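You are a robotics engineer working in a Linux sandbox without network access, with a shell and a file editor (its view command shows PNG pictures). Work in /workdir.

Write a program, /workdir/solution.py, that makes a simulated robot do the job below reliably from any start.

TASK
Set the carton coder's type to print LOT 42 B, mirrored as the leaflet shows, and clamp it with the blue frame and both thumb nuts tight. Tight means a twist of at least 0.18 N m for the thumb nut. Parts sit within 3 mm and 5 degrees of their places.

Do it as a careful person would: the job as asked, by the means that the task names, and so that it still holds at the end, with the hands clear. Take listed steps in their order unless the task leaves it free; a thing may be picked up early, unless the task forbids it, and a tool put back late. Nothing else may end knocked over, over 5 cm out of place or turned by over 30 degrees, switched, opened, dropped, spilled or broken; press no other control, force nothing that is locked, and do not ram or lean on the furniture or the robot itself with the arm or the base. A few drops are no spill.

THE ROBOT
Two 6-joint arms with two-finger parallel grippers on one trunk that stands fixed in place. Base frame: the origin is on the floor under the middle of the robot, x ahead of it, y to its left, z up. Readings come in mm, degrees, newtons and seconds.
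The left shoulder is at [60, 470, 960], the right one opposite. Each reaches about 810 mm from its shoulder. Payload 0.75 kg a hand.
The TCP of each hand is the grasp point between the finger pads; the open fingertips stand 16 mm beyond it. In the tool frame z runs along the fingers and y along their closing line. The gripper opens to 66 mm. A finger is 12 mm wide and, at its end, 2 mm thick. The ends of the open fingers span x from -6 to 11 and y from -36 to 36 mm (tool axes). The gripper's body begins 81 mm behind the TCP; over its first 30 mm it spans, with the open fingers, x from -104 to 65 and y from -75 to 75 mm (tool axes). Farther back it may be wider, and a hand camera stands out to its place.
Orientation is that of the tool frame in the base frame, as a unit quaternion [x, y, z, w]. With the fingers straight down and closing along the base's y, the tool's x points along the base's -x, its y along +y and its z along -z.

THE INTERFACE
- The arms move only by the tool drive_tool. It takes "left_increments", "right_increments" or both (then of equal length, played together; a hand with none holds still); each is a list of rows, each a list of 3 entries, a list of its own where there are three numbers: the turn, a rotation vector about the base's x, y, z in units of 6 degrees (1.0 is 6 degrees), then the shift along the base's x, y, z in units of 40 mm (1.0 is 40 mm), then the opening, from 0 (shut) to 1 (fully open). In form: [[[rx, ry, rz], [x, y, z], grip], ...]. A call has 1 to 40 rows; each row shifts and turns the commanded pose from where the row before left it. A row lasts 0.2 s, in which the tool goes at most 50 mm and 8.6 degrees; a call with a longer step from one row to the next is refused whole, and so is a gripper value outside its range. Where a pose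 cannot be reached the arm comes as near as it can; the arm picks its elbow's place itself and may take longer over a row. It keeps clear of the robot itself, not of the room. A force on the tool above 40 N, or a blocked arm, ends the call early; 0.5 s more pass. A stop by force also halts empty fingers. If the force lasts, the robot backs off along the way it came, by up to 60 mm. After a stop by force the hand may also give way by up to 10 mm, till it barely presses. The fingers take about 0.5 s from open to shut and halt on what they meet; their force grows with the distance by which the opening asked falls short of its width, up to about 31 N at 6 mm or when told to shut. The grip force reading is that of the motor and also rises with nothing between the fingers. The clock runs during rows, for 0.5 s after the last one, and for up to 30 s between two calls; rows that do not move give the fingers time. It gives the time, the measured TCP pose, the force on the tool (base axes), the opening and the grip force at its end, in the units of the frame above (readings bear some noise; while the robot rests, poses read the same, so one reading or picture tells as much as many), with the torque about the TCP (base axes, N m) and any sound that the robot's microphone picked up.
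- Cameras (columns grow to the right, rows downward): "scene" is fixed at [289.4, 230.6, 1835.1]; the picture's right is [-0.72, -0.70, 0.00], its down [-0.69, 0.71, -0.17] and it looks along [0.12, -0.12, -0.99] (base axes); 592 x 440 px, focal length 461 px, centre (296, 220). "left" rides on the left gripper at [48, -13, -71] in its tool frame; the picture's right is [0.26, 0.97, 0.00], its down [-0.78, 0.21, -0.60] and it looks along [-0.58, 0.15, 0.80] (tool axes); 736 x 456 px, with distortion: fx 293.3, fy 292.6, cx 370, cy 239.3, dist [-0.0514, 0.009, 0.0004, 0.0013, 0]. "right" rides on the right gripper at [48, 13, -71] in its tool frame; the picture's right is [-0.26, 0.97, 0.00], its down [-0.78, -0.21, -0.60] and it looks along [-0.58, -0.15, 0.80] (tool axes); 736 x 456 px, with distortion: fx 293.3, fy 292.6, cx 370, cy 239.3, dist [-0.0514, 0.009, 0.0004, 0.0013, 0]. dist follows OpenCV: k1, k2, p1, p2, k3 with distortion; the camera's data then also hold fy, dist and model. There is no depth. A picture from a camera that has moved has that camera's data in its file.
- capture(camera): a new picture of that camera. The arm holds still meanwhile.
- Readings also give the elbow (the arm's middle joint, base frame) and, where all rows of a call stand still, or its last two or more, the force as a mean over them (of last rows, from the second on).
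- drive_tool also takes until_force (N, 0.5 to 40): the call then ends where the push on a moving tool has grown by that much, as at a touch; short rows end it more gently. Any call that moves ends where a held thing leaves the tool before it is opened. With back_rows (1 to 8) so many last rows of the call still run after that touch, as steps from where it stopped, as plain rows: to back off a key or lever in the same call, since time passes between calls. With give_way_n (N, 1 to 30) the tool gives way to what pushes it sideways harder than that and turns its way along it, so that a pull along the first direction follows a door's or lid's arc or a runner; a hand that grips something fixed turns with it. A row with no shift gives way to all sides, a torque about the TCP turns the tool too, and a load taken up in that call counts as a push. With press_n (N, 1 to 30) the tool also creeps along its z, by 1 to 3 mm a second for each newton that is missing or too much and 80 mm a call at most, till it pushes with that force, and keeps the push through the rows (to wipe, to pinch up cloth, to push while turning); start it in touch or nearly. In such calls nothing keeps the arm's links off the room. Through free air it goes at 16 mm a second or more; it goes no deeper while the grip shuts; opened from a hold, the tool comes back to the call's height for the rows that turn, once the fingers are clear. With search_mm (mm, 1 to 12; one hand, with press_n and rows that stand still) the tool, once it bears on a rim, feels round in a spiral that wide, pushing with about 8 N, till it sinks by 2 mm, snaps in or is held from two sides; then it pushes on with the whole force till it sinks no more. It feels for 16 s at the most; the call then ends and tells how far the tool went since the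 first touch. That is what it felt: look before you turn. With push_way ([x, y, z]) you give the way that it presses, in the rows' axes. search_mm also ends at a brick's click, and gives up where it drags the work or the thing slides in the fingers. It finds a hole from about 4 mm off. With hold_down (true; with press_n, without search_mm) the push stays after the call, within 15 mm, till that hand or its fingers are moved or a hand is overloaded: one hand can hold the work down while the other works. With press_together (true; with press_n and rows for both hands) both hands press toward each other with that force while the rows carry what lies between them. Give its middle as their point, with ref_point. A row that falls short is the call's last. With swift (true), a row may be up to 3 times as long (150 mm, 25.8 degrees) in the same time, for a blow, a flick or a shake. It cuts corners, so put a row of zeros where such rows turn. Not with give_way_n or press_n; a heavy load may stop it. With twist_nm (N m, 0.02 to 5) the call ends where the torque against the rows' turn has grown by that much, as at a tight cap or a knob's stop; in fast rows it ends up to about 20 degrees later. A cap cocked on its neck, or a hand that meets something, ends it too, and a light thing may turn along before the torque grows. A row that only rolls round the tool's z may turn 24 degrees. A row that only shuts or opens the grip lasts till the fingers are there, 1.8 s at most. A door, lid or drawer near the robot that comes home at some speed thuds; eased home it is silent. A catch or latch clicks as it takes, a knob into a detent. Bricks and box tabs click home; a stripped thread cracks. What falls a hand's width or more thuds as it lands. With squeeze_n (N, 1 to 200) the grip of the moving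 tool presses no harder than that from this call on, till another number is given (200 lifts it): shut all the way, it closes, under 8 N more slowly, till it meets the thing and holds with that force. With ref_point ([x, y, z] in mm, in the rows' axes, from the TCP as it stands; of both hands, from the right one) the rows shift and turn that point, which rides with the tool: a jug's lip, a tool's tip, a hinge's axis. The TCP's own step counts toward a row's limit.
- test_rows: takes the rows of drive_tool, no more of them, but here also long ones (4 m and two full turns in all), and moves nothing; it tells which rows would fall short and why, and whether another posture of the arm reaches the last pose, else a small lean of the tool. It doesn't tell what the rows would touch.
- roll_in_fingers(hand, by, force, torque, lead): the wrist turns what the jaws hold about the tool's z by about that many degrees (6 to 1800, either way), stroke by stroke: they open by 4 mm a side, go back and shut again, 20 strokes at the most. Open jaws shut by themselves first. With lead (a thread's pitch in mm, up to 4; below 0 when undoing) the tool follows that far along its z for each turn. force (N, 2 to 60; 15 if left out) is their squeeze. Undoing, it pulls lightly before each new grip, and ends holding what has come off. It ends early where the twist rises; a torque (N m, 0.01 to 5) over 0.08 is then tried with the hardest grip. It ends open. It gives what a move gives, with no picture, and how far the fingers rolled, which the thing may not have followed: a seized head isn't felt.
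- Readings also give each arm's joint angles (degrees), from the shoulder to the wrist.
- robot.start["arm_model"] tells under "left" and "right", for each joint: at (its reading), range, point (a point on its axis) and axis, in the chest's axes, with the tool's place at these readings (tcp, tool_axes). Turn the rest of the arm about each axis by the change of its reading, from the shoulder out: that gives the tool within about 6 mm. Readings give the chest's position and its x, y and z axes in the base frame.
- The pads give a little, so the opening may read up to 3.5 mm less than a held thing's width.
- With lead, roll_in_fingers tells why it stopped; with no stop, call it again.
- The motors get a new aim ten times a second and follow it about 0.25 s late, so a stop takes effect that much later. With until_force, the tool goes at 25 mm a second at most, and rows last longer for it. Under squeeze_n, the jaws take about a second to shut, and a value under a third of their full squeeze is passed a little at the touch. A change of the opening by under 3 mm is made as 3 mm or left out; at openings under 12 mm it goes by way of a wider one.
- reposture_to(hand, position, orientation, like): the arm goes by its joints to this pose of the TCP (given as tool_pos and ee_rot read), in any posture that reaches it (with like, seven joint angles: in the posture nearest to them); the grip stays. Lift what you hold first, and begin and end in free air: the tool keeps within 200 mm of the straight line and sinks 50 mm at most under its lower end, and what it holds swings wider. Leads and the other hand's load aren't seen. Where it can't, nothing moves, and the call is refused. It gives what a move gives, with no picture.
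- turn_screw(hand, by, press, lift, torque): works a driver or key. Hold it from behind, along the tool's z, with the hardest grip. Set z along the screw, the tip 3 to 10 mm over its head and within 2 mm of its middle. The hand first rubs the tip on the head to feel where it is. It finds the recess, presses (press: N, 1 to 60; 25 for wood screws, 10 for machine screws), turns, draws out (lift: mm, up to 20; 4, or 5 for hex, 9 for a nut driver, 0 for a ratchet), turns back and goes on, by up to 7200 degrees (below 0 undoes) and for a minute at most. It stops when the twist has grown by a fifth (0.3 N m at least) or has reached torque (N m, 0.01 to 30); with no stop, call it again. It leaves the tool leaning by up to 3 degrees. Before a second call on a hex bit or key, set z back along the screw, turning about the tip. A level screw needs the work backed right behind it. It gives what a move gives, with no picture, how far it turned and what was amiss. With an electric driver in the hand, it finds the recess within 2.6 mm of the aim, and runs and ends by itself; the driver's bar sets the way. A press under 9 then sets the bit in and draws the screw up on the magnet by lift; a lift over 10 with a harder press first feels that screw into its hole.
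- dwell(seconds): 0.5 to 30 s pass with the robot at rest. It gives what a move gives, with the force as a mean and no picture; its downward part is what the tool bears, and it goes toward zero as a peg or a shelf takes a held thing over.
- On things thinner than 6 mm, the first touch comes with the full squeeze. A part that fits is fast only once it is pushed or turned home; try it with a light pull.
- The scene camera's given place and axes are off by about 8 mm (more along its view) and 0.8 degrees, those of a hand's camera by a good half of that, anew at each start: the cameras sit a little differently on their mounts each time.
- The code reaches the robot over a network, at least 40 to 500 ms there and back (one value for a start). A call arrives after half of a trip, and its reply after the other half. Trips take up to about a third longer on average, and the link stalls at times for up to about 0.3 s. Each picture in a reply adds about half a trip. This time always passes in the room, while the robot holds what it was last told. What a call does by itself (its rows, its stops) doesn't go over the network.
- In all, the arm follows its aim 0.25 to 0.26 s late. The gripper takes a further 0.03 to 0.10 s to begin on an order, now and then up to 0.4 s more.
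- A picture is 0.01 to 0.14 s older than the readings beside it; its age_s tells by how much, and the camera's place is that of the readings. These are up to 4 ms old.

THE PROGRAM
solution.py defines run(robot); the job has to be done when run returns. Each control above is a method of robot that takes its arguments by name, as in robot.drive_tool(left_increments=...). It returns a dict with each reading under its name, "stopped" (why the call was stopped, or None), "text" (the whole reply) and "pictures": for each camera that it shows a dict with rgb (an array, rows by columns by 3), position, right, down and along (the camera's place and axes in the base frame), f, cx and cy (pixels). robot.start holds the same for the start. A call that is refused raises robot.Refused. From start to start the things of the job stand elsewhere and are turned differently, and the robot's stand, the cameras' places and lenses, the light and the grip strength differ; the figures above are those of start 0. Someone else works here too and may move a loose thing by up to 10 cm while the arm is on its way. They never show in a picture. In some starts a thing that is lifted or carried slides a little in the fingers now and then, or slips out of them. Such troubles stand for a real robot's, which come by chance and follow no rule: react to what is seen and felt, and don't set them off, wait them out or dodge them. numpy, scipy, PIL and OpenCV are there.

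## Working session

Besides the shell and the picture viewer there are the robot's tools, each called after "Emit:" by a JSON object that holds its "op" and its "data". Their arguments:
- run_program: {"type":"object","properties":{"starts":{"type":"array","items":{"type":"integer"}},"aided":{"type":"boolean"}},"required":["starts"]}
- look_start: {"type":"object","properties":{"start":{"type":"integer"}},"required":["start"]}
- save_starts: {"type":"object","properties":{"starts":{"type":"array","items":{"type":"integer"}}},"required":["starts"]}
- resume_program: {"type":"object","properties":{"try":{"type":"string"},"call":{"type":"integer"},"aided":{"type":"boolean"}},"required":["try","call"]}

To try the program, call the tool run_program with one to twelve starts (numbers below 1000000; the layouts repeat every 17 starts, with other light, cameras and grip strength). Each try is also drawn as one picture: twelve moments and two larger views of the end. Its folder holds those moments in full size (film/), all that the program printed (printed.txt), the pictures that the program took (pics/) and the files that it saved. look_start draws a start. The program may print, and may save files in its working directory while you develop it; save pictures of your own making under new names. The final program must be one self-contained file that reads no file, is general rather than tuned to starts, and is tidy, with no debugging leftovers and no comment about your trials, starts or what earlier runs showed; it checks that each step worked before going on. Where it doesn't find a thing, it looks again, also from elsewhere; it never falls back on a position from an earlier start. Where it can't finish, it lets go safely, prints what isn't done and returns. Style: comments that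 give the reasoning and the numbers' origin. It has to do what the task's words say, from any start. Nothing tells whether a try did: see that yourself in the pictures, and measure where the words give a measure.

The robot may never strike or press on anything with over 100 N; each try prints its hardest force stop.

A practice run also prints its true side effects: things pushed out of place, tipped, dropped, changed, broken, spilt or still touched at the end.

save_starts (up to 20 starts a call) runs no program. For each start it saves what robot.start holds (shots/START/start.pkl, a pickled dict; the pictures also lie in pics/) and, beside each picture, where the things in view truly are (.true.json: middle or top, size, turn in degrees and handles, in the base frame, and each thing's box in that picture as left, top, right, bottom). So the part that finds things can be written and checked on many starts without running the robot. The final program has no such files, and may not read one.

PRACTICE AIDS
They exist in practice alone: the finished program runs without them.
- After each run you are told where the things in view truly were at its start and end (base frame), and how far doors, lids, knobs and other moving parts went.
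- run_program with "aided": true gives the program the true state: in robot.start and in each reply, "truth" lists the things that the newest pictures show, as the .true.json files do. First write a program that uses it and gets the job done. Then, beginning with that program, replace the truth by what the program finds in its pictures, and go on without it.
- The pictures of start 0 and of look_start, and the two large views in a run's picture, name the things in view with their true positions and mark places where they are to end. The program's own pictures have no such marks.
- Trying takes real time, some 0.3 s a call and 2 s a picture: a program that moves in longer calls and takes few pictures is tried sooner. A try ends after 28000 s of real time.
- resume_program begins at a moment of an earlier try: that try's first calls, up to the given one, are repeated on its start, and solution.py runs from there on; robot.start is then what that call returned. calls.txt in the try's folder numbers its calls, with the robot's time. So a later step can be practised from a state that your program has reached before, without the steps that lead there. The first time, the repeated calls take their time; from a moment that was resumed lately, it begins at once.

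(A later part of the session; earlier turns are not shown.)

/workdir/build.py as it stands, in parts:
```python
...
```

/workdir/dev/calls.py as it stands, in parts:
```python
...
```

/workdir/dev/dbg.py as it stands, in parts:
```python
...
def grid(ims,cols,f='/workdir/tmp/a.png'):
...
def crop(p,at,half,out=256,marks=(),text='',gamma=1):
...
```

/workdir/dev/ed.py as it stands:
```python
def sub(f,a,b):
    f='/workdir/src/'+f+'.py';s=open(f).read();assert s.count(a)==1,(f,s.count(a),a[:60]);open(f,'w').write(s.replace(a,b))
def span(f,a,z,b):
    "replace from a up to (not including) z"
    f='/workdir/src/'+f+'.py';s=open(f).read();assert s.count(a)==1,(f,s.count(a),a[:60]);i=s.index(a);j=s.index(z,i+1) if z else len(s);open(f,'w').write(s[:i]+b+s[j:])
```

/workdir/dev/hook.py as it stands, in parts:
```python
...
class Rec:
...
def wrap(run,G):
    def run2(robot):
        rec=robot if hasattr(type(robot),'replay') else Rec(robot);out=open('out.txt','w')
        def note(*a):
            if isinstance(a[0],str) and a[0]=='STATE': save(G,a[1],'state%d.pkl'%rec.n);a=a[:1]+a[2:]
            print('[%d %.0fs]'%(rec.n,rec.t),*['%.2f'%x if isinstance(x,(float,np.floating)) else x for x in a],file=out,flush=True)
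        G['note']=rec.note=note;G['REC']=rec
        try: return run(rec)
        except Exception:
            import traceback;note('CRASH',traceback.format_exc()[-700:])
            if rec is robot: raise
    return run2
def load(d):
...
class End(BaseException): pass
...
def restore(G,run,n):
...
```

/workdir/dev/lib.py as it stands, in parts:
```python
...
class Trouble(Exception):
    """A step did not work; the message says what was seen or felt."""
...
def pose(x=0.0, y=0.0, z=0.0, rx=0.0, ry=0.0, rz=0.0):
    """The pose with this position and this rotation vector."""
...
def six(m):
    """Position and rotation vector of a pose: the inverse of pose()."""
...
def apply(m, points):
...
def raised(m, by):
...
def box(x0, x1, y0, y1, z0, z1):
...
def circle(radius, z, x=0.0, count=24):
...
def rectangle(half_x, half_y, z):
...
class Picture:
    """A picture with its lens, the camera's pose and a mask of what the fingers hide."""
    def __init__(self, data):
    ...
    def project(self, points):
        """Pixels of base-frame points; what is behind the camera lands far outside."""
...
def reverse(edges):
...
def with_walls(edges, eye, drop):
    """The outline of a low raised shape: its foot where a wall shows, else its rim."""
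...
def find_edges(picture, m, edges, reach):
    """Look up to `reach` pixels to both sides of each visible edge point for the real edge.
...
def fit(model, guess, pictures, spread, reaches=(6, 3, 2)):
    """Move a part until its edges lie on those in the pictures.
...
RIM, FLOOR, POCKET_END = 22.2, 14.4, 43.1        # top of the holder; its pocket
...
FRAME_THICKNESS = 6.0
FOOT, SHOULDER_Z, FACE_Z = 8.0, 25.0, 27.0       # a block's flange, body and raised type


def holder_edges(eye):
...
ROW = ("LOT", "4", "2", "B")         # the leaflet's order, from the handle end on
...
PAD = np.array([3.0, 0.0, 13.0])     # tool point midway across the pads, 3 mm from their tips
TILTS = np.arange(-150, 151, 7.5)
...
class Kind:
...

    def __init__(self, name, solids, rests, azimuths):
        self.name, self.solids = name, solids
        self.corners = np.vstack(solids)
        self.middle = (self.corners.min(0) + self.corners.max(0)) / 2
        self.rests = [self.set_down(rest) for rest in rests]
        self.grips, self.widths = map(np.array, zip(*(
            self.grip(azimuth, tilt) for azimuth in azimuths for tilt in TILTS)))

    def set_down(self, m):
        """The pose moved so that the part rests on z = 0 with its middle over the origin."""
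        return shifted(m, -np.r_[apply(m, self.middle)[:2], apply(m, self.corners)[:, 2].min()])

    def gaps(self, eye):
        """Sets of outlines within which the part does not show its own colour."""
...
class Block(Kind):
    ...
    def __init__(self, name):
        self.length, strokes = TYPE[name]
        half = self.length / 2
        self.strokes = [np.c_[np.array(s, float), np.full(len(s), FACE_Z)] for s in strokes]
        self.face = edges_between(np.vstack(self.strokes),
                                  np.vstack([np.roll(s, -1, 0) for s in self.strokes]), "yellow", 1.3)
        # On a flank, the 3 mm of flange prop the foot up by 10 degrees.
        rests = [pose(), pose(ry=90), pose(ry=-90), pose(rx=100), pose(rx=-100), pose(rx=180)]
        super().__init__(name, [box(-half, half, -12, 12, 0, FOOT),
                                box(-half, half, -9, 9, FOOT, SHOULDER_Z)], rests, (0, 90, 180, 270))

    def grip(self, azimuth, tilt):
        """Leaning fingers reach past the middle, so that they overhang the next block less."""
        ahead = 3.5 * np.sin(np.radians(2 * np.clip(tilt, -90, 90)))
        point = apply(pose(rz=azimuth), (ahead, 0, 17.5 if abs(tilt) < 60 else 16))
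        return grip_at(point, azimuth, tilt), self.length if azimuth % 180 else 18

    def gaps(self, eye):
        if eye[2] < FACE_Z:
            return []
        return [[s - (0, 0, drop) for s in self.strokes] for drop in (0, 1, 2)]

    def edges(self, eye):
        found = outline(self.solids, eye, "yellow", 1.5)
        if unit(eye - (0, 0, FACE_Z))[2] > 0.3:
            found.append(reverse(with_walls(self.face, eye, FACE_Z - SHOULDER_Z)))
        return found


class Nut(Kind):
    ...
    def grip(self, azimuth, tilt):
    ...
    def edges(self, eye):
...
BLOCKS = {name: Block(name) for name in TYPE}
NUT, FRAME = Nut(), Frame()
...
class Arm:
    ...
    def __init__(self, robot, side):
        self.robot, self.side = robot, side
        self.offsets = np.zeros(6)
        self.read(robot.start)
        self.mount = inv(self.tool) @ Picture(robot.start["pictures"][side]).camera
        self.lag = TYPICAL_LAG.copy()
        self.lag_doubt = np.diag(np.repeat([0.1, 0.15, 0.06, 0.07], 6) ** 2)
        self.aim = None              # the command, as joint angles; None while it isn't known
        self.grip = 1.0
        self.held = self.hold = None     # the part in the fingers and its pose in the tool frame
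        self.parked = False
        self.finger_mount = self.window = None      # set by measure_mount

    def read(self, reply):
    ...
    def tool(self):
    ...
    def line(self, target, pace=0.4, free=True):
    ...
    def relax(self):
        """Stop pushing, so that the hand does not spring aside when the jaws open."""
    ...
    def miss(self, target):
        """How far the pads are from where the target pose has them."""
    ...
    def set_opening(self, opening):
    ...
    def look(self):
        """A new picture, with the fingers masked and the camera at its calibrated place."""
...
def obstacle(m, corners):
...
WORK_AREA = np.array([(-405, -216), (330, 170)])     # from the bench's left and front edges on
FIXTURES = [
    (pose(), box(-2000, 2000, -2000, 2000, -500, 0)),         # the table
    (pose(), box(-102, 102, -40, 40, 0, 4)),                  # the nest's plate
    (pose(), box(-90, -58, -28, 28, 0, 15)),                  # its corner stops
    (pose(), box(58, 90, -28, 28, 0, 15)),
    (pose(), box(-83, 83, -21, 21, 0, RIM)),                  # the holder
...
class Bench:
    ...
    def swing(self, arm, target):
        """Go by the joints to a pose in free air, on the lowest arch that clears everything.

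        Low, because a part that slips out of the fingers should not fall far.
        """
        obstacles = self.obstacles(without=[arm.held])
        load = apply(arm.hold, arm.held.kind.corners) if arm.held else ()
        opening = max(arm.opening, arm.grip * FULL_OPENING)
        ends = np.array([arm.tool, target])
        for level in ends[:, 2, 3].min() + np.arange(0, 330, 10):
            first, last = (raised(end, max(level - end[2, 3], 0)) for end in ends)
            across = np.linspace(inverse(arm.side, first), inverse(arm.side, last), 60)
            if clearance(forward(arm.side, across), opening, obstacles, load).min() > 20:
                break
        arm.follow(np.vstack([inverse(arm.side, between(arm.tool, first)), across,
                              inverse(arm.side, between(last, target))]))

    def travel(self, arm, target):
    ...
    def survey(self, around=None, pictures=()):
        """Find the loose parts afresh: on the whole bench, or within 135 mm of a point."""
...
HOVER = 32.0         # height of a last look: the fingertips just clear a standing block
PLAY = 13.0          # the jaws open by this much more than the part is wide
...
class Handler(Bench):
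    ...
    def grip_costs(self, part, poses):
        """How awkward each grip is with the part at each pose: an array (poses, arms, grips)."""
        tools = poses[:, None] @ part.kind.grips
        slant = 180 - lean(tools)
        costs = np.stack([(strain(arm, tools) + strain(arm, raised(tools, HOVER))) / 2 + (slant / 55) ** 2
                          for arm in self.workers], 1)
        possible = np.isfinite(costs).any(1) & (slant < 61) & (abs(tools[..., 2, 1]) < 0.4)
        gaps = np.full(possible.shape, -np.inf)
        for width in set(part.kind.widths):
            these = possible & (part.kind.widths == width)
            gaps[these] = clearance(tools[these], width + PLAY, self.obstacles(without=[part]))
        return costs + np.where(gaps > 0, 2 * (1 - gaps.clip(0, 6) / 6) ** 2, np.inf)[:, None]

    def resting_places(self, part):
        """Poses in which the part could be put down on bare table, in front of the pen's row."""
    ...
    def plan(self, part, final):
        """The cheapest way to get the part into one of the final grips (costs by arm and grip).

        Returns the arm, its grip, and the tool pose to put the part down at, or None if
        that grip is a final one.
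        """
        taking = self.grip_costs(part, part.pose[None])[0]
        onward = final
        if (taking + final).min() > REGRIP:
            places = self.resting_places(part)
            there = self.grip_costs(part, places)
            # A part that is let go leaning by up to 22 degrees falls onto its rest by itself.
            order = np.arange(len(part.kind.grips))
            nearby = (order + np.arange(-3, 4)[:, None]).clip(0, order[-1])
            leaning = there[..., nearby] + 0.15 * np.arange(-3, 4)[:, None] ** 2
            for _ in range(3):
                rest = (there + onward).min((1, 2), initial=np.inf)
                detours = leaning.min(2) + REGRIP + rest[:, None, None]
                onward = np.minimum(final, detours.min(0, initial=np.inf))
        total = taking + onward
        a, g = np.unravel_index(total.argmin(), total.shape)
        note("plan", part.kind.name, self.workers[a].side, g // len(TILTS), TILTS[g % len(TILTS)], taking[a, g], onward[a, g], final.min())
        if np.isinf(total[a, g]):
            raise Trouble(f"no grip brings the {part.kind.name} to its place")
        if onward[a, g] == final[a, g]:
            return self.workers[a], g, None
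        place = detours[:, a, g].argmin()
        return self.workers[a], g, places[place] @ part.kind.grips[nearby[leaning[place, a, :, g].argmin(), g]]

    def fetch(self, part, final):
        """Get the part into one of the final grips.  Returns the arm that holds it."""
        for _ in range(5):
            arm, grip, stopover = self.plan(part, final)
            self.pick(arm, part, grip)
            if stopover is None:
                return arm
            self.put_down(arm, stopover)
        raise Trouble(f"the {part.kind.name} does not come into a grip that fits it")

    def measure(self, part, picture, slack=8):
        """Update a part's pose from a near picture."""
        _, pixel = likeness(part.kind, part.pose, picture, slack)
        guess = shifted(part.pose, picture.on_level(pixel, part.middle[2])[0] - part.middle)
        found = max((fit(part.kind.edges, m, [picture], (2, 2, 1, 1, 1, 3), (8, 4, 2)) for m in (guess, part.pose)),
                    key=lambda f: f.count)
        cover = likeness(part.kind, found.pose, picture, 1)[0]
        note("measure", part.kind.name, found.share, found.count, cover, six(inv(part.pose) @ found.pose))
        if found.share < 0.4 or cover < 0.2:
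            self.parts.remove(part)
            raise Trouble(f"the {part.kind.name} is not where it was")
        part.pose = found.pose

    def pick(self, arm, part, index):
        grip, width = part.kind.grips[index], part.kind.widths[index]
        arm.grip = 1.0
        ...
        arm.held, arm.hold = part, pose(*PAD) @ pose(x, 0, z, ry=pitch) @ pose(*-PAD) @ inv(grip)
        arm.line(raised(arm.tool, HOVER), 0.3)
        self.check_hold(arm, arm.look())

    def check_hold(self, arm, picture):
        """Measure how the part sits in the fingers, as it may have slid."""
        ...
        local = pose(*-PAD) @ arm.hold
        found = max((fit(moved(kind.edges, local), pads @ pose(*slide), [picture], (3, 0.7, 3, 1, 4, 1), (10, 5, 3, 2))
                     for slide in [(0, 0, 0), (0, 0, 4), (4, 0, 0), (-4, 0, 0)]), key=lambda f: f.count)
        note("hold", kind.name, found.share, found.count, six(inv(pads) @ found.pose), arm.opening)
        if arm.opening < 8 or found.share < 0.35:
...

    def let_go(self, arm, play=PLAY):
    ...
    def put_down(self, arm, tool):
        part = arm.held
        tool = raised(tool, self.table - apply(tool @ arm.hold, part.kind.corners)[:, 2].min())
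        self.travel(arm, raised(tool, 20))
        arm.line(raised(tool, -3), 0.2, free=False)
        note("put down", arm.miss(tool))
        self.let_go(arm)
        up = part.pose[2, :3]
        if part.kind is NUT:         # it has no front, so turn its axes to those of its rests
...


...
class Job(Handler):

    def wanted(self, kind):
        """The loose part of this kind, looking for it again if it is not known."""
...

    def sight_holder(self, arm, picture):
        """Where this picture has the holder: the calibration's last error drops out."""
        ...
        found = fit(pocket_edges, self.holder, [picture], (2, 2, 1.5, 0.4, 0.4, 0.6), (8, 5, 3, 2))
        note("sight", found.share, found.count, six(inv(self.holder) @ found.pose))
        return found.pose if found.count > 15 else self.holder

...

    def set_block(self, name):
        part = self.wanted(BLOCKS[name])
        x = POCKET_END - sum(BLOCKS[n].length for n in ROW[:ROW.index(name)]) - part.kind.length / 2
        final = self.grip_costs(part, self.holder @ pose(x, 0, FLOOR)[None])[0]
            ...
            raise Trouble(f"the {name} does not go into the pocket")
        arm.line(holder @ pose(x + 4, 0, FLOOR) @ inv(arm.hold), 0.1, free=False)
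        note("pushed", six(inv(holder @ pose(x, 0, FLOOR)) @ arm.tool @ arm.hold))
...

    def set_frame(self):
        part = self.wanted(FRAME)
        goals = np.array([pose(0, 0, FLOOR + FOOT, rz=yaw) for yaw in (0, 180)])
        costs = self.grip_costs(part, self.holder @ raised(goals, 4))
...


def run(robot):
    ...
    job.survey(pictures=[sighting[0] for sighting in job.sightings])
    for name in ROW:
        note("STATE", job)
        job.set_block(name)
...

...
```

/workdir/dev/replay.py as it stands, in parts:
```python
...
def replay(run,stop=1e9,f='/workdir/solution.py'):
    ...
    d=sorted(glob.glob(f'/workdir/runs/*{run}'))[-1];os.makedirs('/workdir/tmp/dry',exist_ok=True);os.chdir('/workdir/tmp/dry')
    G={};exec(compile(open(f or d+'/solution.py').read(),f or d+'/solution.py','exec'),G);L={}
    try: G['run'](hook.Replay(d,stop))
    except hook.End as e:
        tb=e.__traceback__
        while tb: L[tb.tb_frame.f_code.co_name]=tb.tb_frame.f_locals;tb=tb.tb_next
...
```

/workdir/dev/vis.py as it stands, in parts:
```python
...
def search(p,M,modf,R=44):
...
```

```bash
cd /workdir && python3 - <<'EOF'
s=open('/workdir/dev/hook.py').read()
s=s.replace("import traceback;note('CRASH',traceback.format_exc()[-700:])","import traceback;e=sys.exc_info();note('CRASH',repr(e[1]),'\\n',[(f.name,f.lineno) for f in traceback.extract_tb(e[2])][1:])")
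s=s.replace("            print('[%d","""            if isinstance(a[0],str) and a[0]=='PIC':
                import dbg,cv2,os;os.makedirs('fit',exist_ok=True)
                cv2.imwrite('v%04d%s.jpg'%(rec.n,a[1]),dbg.crop(a[2],a[3],a[4],400,a[5],'%d %s'%(rec.n,a[1]),.8));return
            print('[%d""").replace(";os.makedirs('fit',exist_ok=True)","")
open('/workdir/dev/hook.py','w').write(s)
import sys;sys.path.insert(0,'dev')
from ed import *
sub('f_hand','''        note("hold",''','''        note("PIC", "hold", picture, pads[:3, 3], 30, [(kind.edges, found.pose @ local), (kind.edges, pads @ local)])
        note("hold",''')
sub('f_hand','''        note("measure",''','''        note("PIC", "measure", picture, part.middle, 40 + 50 * (part.kind is FRAME), [(part.kind.edges, found.pose)])
        note("measure",''')
sub('g_job','''        note("sight",''','''        note("PIC", "sight", picture, arm.tool[:3, 3], 65, [(pocket_edges, found.pose)])
        note("sight",''')
EOF
cat > v <<'EOF'
#!/usr/bin/env python3
# v RUN|dry pattern cols [size]  -> tmp/a.png
import sys,glob,re,cv2,numpy as np
d='/workdir/tmp/dry' if sys.argv[1]=='dry' else sorted(glob.glob('/workdir/runs/*'+sys.argv[1]))[-1]
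F=[f for f in sorted(glob.glob(d+'/v*.jpg')) if re.search(sys.argv[2],f.split('/')[-1])];c=int(sys.argv[3]);s=int(sys.argv[4]) if len(sys.argv)>4 else 400
I=[cv2.resize(cv2.imread(f),(s,s),interpolation=cv2.INTER_AREA) for f in F]
while len(I)%c:I.append(I[0]*0)
cv2.imwrite('/workdir/tmp/a.png',np.vstack([np.hstack(I[i:i+c]) for i in range(0,len(I),c)]));print(len(F))
EOF
cat > dev/moves.py <<'EOF'
import sys;sys.path.insert(0,'/workdir/dev')
import hook,glob,re
d=sorted(glob.glob('/workdir/runs/*'+sys.argv[1]))[-1];seen=set();a=int(sys.argv[3]) if len(sys.argv)>3 else 0;b=int(sys.argv[4]) if len(sys.argv)>4 else 1e9
for n,(name,k,r) in enumerate(hook.load(d)):
    if n>b: break
    for t in (r.get('truth',[]) if isinstance(r,dict) else []):
        key=(t['name'],tuple(t['centre']),t.get('yaw'),t.get('tilt'))
        if re.search(sys.argv[2],t['name']) and key not in seen:
            seen.add(key)
            if n>=a: print(n,*key)
EOF
chmod +x v; python3 build.py dev; rm -f tmp/dry/v*; python3 dev/replay.py 020_start3 10; ./v dry 'hold' 4 320; python3 dev/moves.py 020_start0 'letter b|lot'; python3 dev/moves.py 020_start3 'four' 125;  python3 dev/calls.py 020_start3 133 146
```

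```text
0 letter b type block (330.0, -87.0, 764.0) -45.0 0
0 word lot type block (528.0, 248.0, 764.0) -160.0 0
64 letter b type block (396.0, -99.0, 764.0) -55.0 0
80 word lot type block (526.0, 248.0, 764.0) -160.0 0
81 word lot type block (525.0, 249.0, 793.0) -160.0 1
83 word lot type block (380.0, -84.0, 791.0) 178.0 1
84 word lot type block (386.0, -92.0, 790.0) 179.0 3
85 word lot type block (386.0, -93.0, 791.0) 179.0 3
86 letter b type block (397.0, -100.0, 764.0) -55.0 0
86 word lot type block (352.0, -37.0, 764.0) -147.0 100
125 figure four type block (324.0, 26.0, 764.0) -7.0 1
126 figure four type block (325.0, 27.0, 764.0) -8.0 1
127 figure four type block (325.0, 27.0, 764.0) -7.0 0
134 figure four type block (325.0, 26.0, 764.0) -8.0 0
135 figure four type block (324.0, 25.0, 793.0) -8.0 1
137 figure four type block (491.0, -133.0, 816.0) -98.0 3
139 figure four type block (488.0, -133.0, 794.0) -97.0 2
140 figure four type block (487.0, -131.0, 792.0) -97.0 3
141 figure four type block (488.0, -133.0, 781.0) -98.0 2
142 figure four type block (489.0, -132.0, 778.0) -98.0 3
143 figure four type block (488.0, -134.0, 783.0) -97.0 3
144 figure four type block (488.0, -134.0, 784.0) -97.0 3
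145 figure four type block (489.0, -132.0, 778.0) -98.0 0
176 figure four type block (489.0, -133.0, 778.0) -97.0 0
133 drive r t 299.2 7 [  0.8  -4.4 -22.4] [323.2, 25.7, 781.1] [  62.1   55.4   54.1   -0.3   71.1 -111. ] [1.1, 1.3, 2.2] 31.0
134 drive r t 300.4 2 [0. 0. 0.] [322.8, 24.9, 780.5] [  62.1   55.5   54.1   -0.3   71.3 -110.8] [-4.5, -7.5, 3.1] 17.0
135 drive r t 302.4 7 [ 3.2  4.9 52.5] [322.0, 23.4, 809.1] [  62.1   53.1   53.    -0.3   75.3 -110.8] [1.0, 1.3, -5.1] 17.0
137 drive r t 306.5 17 [ 166.6 -164.3   -0.2] [491.3, -131.7, 833.0] [ 37.5  46.   62.    1.8  70.4 -45.8] [1.2, 1.3, 1.8] 17.0
139 drive r t 308.5 6 [ -4.1   5.2 -19.8] [488.7, -131.8, 811.4] [ 37.6  48.   62.6   1.9  68.7 -46.6] [-3.5, -3.9, 1.4] 17.0
140 drive r t 310.1 5 [ 3.2  2.6 13.3] [487.9, -129.8, 808.6] [ 37.8  48.   63.2   2.1  67.7 -46.4] [6.6, 5.0, -4.3] 17.0
141 drive r t 312.0 7 [  1.4  -7.1 -26.5] [489.2, -131.9, 797.5] [ 37.6  49.1  63.2   2.   66.8 -46.3] [-7.4, -4.9, 2.6] 17.0
142 drive r t 313.6 5 [-2.3  3.1 -5.8] [489.7, -131.1, 794.9] [ 37.6  49.4  63.2   2.   66.3 -46.3] [-2.1, -1.3, 4.1] 17.0
143 drive r t 315.4 6 [ 5.3 -9.2 22. ] [488.3, -132.8, 800.0] [ 37.5  48.   65.    2.1  65.3 -46.9] [12.3, 11.0, -4.6] 17.0
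144 drive r t 316.1 1 [-2.9  9.  -4.9] [488.2, -132.9, 800.9] [ 37.5  48.   64.8   2.1  65.6 -46.9] [-5.1, -3.2, -1.5] 17.0
145 drive r t 317.9 2 [0. 0. 0.] [486.8, -133.1, 800.3] [ 37.5  48.   65.    2.2  65.7 -46.9] [-4.3, -3.4, -0.1] 30.1
146 drive r t 319.8 7 [ 0.7  0.4 42.5] [488.1, -131.8, 832.7] [ 37.5  45.6  62.9   2.3  70.2 -46.9] [0.3, 0.5, -4.3] 30.1Traceback (most recent call last):
  File "/workdir/dev/replay.py", line 13, in <module>
    if __name__=='__main__': replay(sys.argv[1]);print(open('/workdir/tmp/dry/out.txt').read()[-int(sys.argv[2]) if len(sys.argv)>2 else 0:])
                             ~~~~~~^^^^^^^^^^^^^
  File "/workdir/dev/replay.py", line 7, in replay
    try: G['run'](hook.Replay(d,stop))
         ~~~~~~~~^^^^^^^^^^^^^^^^^^^^^
  File "/workdir/dev/hook.py", line 33, in run2
    try: return run(rec)
                ~~~^^^^^
  File "/workdir/solution.py", line 1480, in run
    note("STATE", job)
    ~~~~^^^^^^^^^^^^^^
  File "/workdir/dev/hook.py", line 27, in note
    if isinstance(a[0],str) and a[0]=='STATE': save(G,a[1],'state%d.pkl'%rec.n);a=a[:1]+a[2:]
                                               ~~~~^^^^^^^^^^^^^^^^^^^^^^^^^^^^
  File "/workdir/dev/hook.py", line 66, in save
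    P(open(f,'wb')).dump(obj)
    ~~~~~~~~~~~~~~~~~~~~^^^^^
_pickle.PicklingError: Can't pickle <class 'Job'>: attribute lookup Job on builtins failed
Traceback (most recent call last):
  File "/workdir/./v", line 8, in <module>
    cv2.imwrite('/workdir/tmp/a.png',np.vstack([np.hstack(I[i:i+c]) for i in range(0,len(I),c)]));print(len(F))
                                     ~~~~~~~~~^^^^^^^^^^^^^^^^^^^^^^^^^^^^^^^^^^^^^^^^^^^^^^^^^^
ValueError: need at least one array to concatenate
```

View /workdir/tmp/a.png

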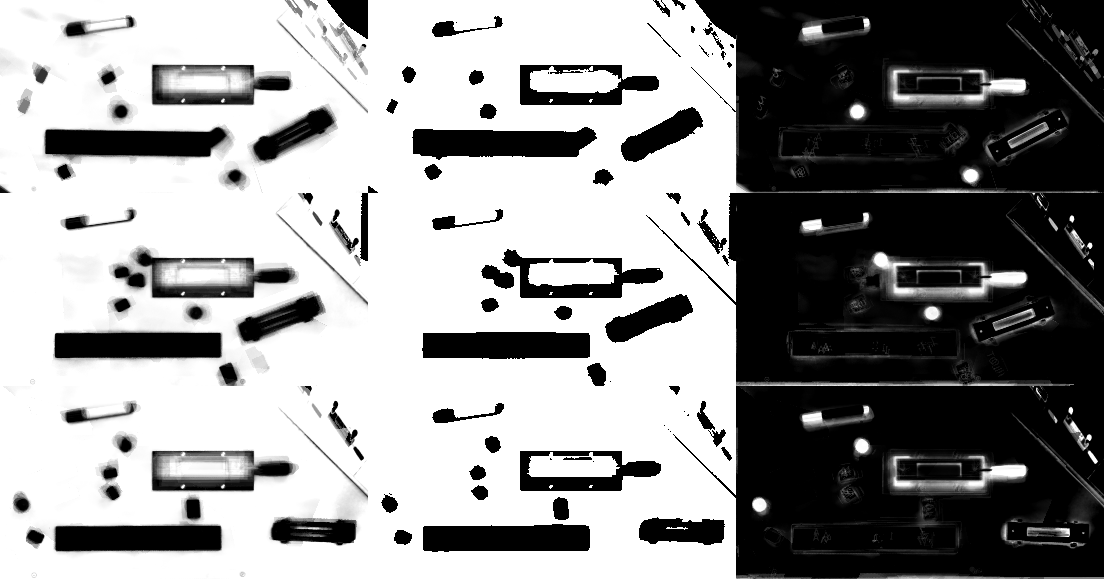

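```bash
cd /workdir && sed -i "s/G={};exec/G={'__name__':'sol'};exec/" dev/replay.py; rm -f tmp/dry/v*; time python3 dev/replay.py 020_start3 10; ./v dry 'hold' 4 360
```

```text
10Traceback (most recent call last):
  File "/workdir/dev/replay.py", line 13, in <module>
    if __name__=='__main__': replay(sys.argv[1]);print(open('/workdir/tmp/dry/out.txt').read()[-int(sys.argv[2]) if len(sys.argv)>2 else 0:])
                             ~~~~~~^^^^^^^^^^^^^
  File "/workdir/dev/replay.py", line 7, in replay
    try: G['run'](hook.Replay(d,stop))
         ~~~~~~~~^^^^^^^^^^^^^^^^^^^^^
  File "/workdir/dev/hook.py", line 33, in run2
    try: return run(rec)
                ~~~^^^^^
  File "/workdir/solution.py", line 1481, in run
    job.set_block(name)
    ~~~~~~~~~~~~~^^^^^^
  File "/workdir/solution.py", line 1439, in set_block
    arm = self.fetch(part, final)
  File "/workdir/solution.py", line 1306, in fetch
    self.put_down(arm, stopover)
    ~~~~~~~~~~~~~^^^^^^^^^^^^^^^
  File "/workdir/solution.py", line 1368, in put_down
    self.travel(arm, raised(tool, 20))
    ~~~~~~~~~~~^^^^^^^^^^^^^^^^^^^^^^^
  File "/workdir/solution.py", line 982, in travel
    self.swing(arm, target)
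    ~~~~~~~~~~^^^^^^^^^^^^^
  File "/workdir/solution.py", line 975, in swing
    arm.follow(np.vstack([inverse(arm.side, between(arm.tool, first)), across,
    ~~~~~~~~~~^^^^^^^^^^^^^^^^^^^^^^^^^^^^^^^^^^^^^^^^^^^^^^^^^^^^^^^^^^^^^^^^
                          inverse(arm.side, between(last, target))]))
                          ^^^^^^^^^^^^^^^^^^^^^^^^^^^^^^^^^^^^^^^^^^^
  File "/workdir/solution.py", line 719, in follow
    self.send(aims)
    ~~~~~~~~~^^^^^^
  File "/workdir/solution.py", line 685, in send
    raise Trouble(f"the {self.side} arm did not get there: {reply['stopped'] or 'out of reach'}")
sol.Trouble: the left arm did not get there: stopped in row 4 (left hand): the held thing left the tool; the commanded pose is now the measured one

real	0m29.826s
user	0m31.135s
sys	0m0.680s
```

View /workdir/tmp/a.png

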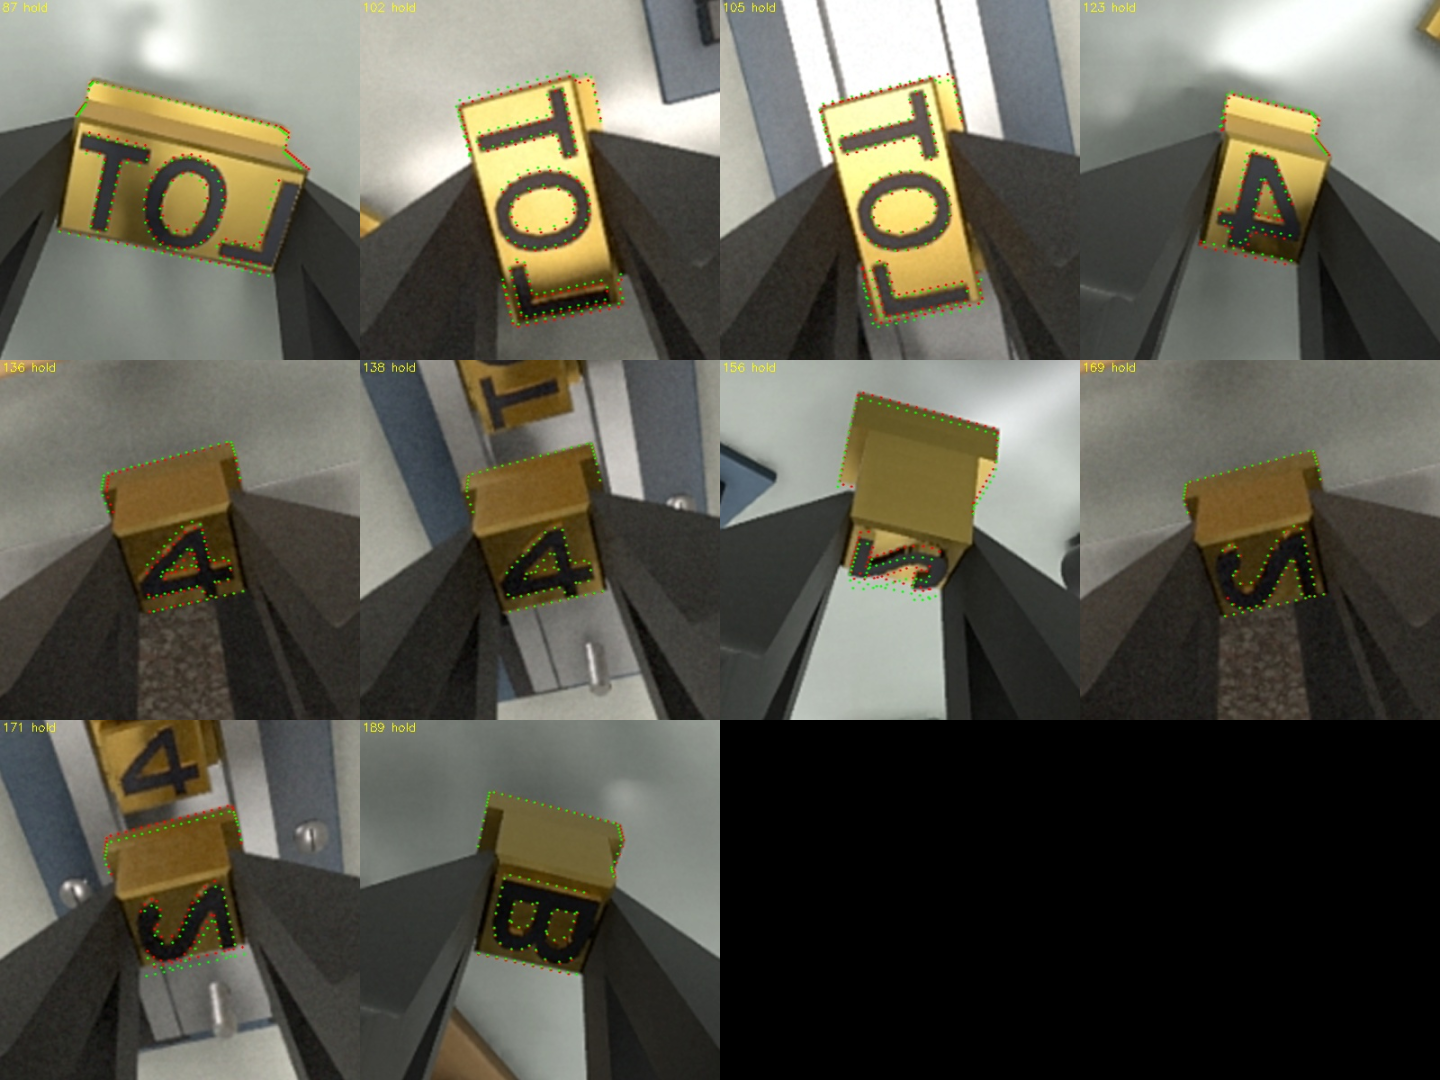

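```bash
cd /workdir && python3 - <<'EOF'
s=open('/workdir/dev/hook.py').read()
s=s.replace("                import dbg,cv2,os\n","                import dbg,cv2,os\n                if 'KEEP' in G: G['KEEP'].append((rec.n,a[1],a[2],a[2].clear.copy(),a[5]))\n")
s=s.replace("            if rec is robot: raise\n","            if rec is robot: raise End('crash') from e[1]\n")
open('/workdir/dev/hook.py','w').write(s)
s=open('/workdir/dev/replay.py').read()
s=s.replace("G={'__name__':'sol'}","G={'__name__':'sol','KEEP':[]}").replace("tb=e.__traceback__","tb=(e.__cause__ or e).__traceback__")
open('/workdir/dev/replay.py','w').write(s)
EOF
cat > tmp/k0.py <<'EOF'
import sys;sys.path.insert(0,'/workdir/dev')
from dbg import *
from replay import replay
for run in sys.argv[1:]:
    G,L=replay(run);out=[]
    for n,tag,p,clear,marks in G['KEEP']:
        q=Picture.__new__(Picture);q.__dict__={k:v for k,v in vars(p).items() if k!='arm'};q.channels={};q.clear=clear
        out.append((n,tag,q,getattr(getattr(marks[0][0],'__self__',None),'name',None),[m for _,m in marks]))
    pickle.dump(out,open(f'/workdir/tmp/K{run}.pkl','wb'))
EOF
python3 tmp/k0.py 020_start3 020_start0; python3 - <<'EOF'
import sys;sys.path.insert(0,'/workdir/dev')
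from dbg import *
K=pickle.load(open('/workdir/tmp/K020_start3.pkl','rb'))
grid([crop(p,apply(m[0],(0,0,19)),17,640,gamma=.7) for n,t,p,k,m in K if (n,t) in[(156,'hold'),(189,'hold'),(123,'hold'),(151,'measure')]],2)
EOF
```

```text
ended crash ['set_block', 'fetch', 'put_down', 'travel', 'swing', 'follow']
ended crash ['set_block', 'fetch', 'pick']
```

View /workdir/tmp/a.png

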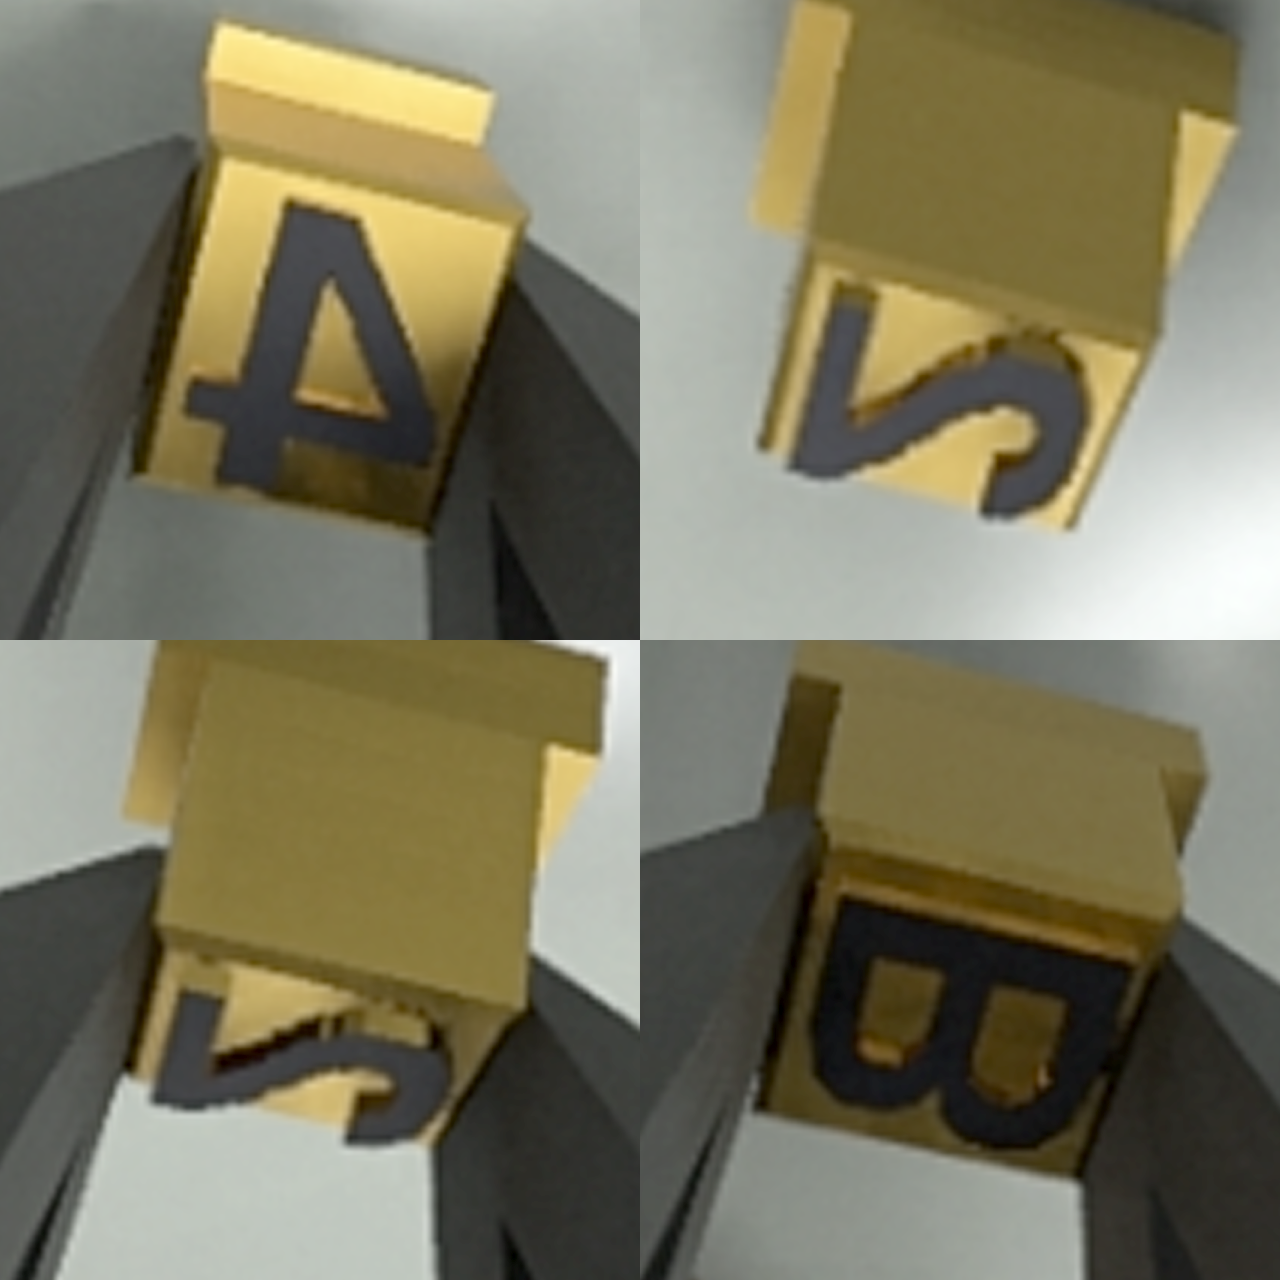

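```bash
cd /workdir && python3 - <<'EOF'
import sys;sys.path.insert(0,'dev')
from ed import *
span('c_parts','''        super().__init__(name, [box(-half, half, -12''','''    def grip(self, azimuth, tilt):
        """Leaning''','''        body = np.r_[box(-half, half, -9, 9, FOOT, SHOULDER_Z - BEVEL),
                     rectangle(half - BEVEL, 9 - BEVEL, SHOULDER_Z)]
        super().__init__(name, [box(-half, half, -12, 12, 0, FOOT), body], rests, (0, 90, 180, 270))

''')
sub('c_parts','''        if eye[2] < FACE_Z:
            return []
        return [[s - (0, 0, drop) for s in self.strokes] for drop in (0, 1, 2)]''','''        return [self.strokes] if eye[2] > FACE_Z else []''')
sub('c_parts','reverse(with_walls(self.face, eye, FACE_Z - SHOULDER_Z))','reverse(self.face)')
sub('c_parts','''raised type
''','''raised type
BEVEL = 0.8                                      # round the top of its body
''')
EOF
python3 build.py; cat > tmp/m0.py <<'EOF'
import sys;sys.path.insert(0,'/workdir/dev')
from dbg import *
import lib
from scipy.optimize import minimize
K=[k for f in glob.glob('/workdir/tmp/K0*.pkl') for k in pickle.load(open(f,'rb')) if k[3] in ROW]
def make(x,name):
    sz,bv,bw,fw,ft,dl,gs,gz=x;k=Block(name);h=k.length/2+dl
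    k.solids=[box(-h,h,-fw,fw,0,ft),np.r_[box(-h,h,-bw,bw,ft,sz-bv),rectangle(h-bv,bw-bv,sz)]]
    k.face=k.face._replace(points=k.face.points*(gs,gs,0)+(0,0,gz));return k
def cost(x,show=0):
    c=0;M={n:make(x,n) for n in ROW}
    for n,t,p,name,ms in K:
        k=M[name];f=fit(k.edges,ms[0],[p],(2,2,2,2,2,2),(3,2))
        for e in k.edges(apply(inv(f.pose),p.camera[:3,3])):
            P,found,nr,seen=find_edges(p,f.pose,e,2);r=((found-p.project(apply(f.pose,P)))*nr).sum(1)
            c+=(np.log(1+(r/.4)**2)*seen).sum()/max(len(r),1)*min(len(r),20)
        if show: print(n,t,name,round(f.share,2),six(inv(ms[-1])@f.pose))
    return c
x=np.array([25,.8,9,12,8,0,1,27.]);print(cost(x))
for it in range(2):
  for i,s in enumerate([.3,.3,.15,.15,.4,.15,.015,.3]):
    d=np.arange(-2,3)*s;c=[cost(x+np.eye(8)[i]*v) for v in d];a=np.polyfit(d,c,2);x[i]+=np.clip(-a[1]/2/max(a[0],1e-6),-2*s,2*s)
  print(x,cost(x))
cost(x,1)
EOF
time python3 tmp/m0.py
```

```text
580.8733185652206
[25.15  0.8   8.97 12.    7.64 -0.04  1.   26.86] 571.5428598446821
[25.13  0.79  8.94 12.01  7.73 -0.04  1.   26.77] 553.574072671473
81 measure LOT 0.97 [ 0.17 -0.01  0.32 -0.23 -0.48  0.01]
87 hold LOT 0.96 [ 0.01  0.32  1.32 -0.92  0.15  0.38]
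95 measure LOT 0.97 [-0.17 -0.01 -0.04 -0.09  0.42  0.05]
102 hold LOT 0.9 [ 1.33  0.18 -0.2   0.25 -1.55 -0.15]
105 hold LOT 0.97 [-1.7   0.19 -0.92  0.21  4.39  0.18]
118 measure 4 0.97 [ 0.23 -0.06  0.16 -0.15 -0.61 -0.5 ]
123 hold 4 0.96 [ 0.26 -0.1   4.06 -1.53 -0.62 -0.05]
131 measure 4 0.99 [ 0.14 -0.03  0.42 -0.03 -0.16 -0.01]
136 hold 4 0.92 [-0.6   0.05 -1.01  0.22 -1.13 -0.17]
138 hold 4 0.94 [ 1.43  0.24  3.63  0.9   2.25 -0.77]
151 measure 2 0.9 [-0.53 -0.11  0.95 -0.1  -0.89 -0.37]
156 hold 2 0.81 [ 0.94  0.2  -1.71  0.86 -3.54  0.31]
164 measure 2 0.96 [ 0.01 -0.01  0.14 -0.13  0.2   0.27]
169 hold 2 0.88 [ 0.04 -0.01  0.38  0.33  0.16 -0.52]
171 hold 2 0.88 [ 0.67  0.06 -1.46  0.04 -0.47 -0.4 ]
184 measure B 0.98 [ 0.22 -0.08  0.74 -0.56  0.26  0.2 ]
189 hold B 0.99 [ 0.55 -0.17  1.49 -0.77  0.32  0.16]
77 measure LOT 0.98 [ 0.09 -0.   -0.17  0.16 -0.2   0.02]
82 hold LOT 0.94 [ 0.2   0.01  1.15  0.17 -0.21  0.06]
90 measure LOT 0.15 [ 1.27  0.72 -2.03 -0.54 -1.87  0.4 ]
real	0m12.348s
user	0m12.421s
sys	0m0.080s
```

```bash
cd /workdir && cat > tmp/e4.py <<'EOF'
import sys;sys.path.insert(0,'dev')
from ed import *
sub('c_parts','8.0, 25.0, 27.0 ','8.0, 25.0, 26.7 ')
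span('c_parts','''    def __init__(self, name, solids, rests, azimuths):''','''        self.name, self.solids''','''    def __init__(self, name, solids, rests, azimuths, retreats=(0, 5)):
''')
span('c_parts','''        self.grips, self.widths =''','''    def set_down''','''        # Each grip also comes in a shallow form, for a part that lies in a narrow place.
        self.grips, self.widths, self.shallow = map(np.array, zip(*(
            (grip @ pose(z=-retreat), width, retreat > 0) for retreat in retreats
            for azimuth in azimuths for grip, width in (self.grip(azimuth, tilt) for tilt in TILTS))))

''')
sub('e_bench','''        obstacles = self.obstacles(without=[arm.held])
''','''        strays = obstacle(raised(self.holder, 18), FIXTURES[0][1])     # a part may have been moved
        obstacles = self.obstacles(without=[arm.held]) + [strays]
''')
sub('f_hand','''        return costs + np.where(gaps > 0, 2 * (1 - gaps.clip(0, 6) / 6) ** 2, np.inf)[:, None]''',
'''        crowding = np.where(gaps > 0, 2 * (1 - gaps.clip(0, 6) / 6) ** 2, np.inf)
        return costs + (crowding + 1.5 * part.kind.shallow)[:, None]''')
sub('f_hand','''        taking = self.grip_costs(part, part.pose[None])[0]
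''','''        taking = self.grip_costs(part, part.pose[None])[0]
        for a, arm in enumerate(self.workers):
            if arm.held:
                taking[:] = np.inf
                taking[a, arm.grip_index] = 0
''')
sub('f_hand','''            self.pick(arm, part, grip)
''','''            if not arm.held:
                self.pick(arm, part, grip)
''')
sub('f_hand','for _ in range(5):','for _ in range(6):')
sub('f_hand','''        arm.line(raised(arm.tool, HOVER), 0.3)
        self.check_hold''','''        arm.grip_index = index
        arm.line(raised(arm.tool, HOVER), 0.3)
        self.check_hold''')
sub('d_arm','''        self.parked = False
        self.finger_mount''','''        self.grip_index = None           # which of its kind's grips that is
        self.parked = False
        self.finger_mount''')
sub('f_hand','''            self.parts.remove(part)
            raise Trouble(f"the {part.kind.name} is not where''','''            raise Trouble(f"the {part.kind.name} is not where''')
span('f_hand','''        self.travel(arm, raised(tool, 20))''','''        self.let_go(arm)
        up''','''        self.travel(arm, raised(tool, 36))
        self.check_hold(arm, arm.look())
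        tool = raised(tool, self.table - apply(tool @ arm.hold, part.kind.corners)[:, 2].min())
        arm.line(raised(tool, -4), 0.2, free=False)
        note("put down", arm.miss(tool))
        if arm.miss(tool)[2] > 6:        # something is there after all: strike the place off
            cell = (apply(inv(self.holder) @ tool, PAD)[:2] - WORK_AREA[0]) / 2
            cv2.circle(self.room, tuple(map(int, cell)), 25, 0, -1)
            arm.line(raised(arm.tool, HOVER), 0.3)
            return
''')
sub('f_hand','''        tool = raised(tool, self.table - apply(tool @ arm.hold, part.kind.corners)[:, 2].min())
        self.travel''','''        self.travel''')
sub('f_hand','(3, 0.7, 3, 1, 4, 1)','(1.2, 0.5, 1.2, 0.7, 2, 0.7)')
span('g_job','''    def wanted(''','''    def sight_holder''','''    def work(self):
        steps = [(BLOCKS[name], self.set_block) for name in ROW] + [(FRAME, self.set_frame)]
        troubles = 0
        while len(self.fitted) < len(steps):
            note("STATE", self, len(self.fitted))
            kind, step = steps[len(self.fitted)]
            part = self.wanted(kind)
            try:
                step(part)
            except Trouble as trouble:
                note("TROUBLE", trouble)
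                troubles += 1
                if troubles > 6:
                    raise
                self.recover(part)

    def recover(self, part):
        """Free the hands and look at what is now where the trouble was."""
        where = part.middle
        for arm in self.workers:
            if arm.held:
                where = apply(arm.tool, PAD)
                if arm.opening > 8:
                    self.put_aside(arm)
                arm.held = None
            if not arm.parked:
                arm.relax()
                arm.set_opening(arm.opening + PLAY)
                arm.line(raised(arm.tool, HOVER), 0.3)
        self.survey(where)

    def put_aside(self, arm):
        places = self.resting_places(arm.held)
        costs = self.grip_costs(arm.held, places)[:, self.workers.index(arm), arm.grip_index]
        costs += norm(places[:, :3, 3] - arm.tool[:3, 3], axis=1) / 200
        if np.isfinite(costs).any():
            self.put_down(arm, places[costs.argmin()] @ arm.held.kind.grips[arm.grip_index])

    def wanted(self, kind):
        """The loose part of this kind, looking for it again if it is not known."""
        for _ in range(3):
            known = [part for part in self.parts if part.kind is kind]
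            if known:
                return max(known, key=lambda part: part.score)
            self.survey()
        raise Trouble(f"the {kind.name} is not to be seen")

''')
sub('g_job','''    def set_block(self, name):
        part = self.wanted(BLOCKS[name])
''','''    def set_block(self, part):
        name = part.kind.name
''')
sub('g_job','''    def set_frame(self):
        part = self.wanted(FRAME)
''','''    def set_frame(self, part):
''')
sub('g_job','''        arm.line(holder @ pose(x + 4, 0, FLOOR) @ inv(arm.hold), 0.1, free=False)''','''        level = (inv(holder) @ arm.tool @ arm.hold)[2, 3]
        arm.line(holder @ pose(x + 4, 0, level - 2) @ inv(arm.hold), 0.1, free=False)''')
span('g_job','''    for name in ROW:
        note''',None,'''    job.work()
    note("STATE", job)
''')
EOF
python3 tmp/e4.py; cat > dev/t_res.py <<'EOF'
def resumed(robot):
    import hook
    r,n=open('/workdir/tmp/resume.txt').read().split();j=hook.restore(globals(),r,int(n));REC.n=int(n);return j
def run(robot):
    j=resumed(robot);j.work();note('STATE',j)
EOF
python3 build.py dev
```

```text
(no output)
```

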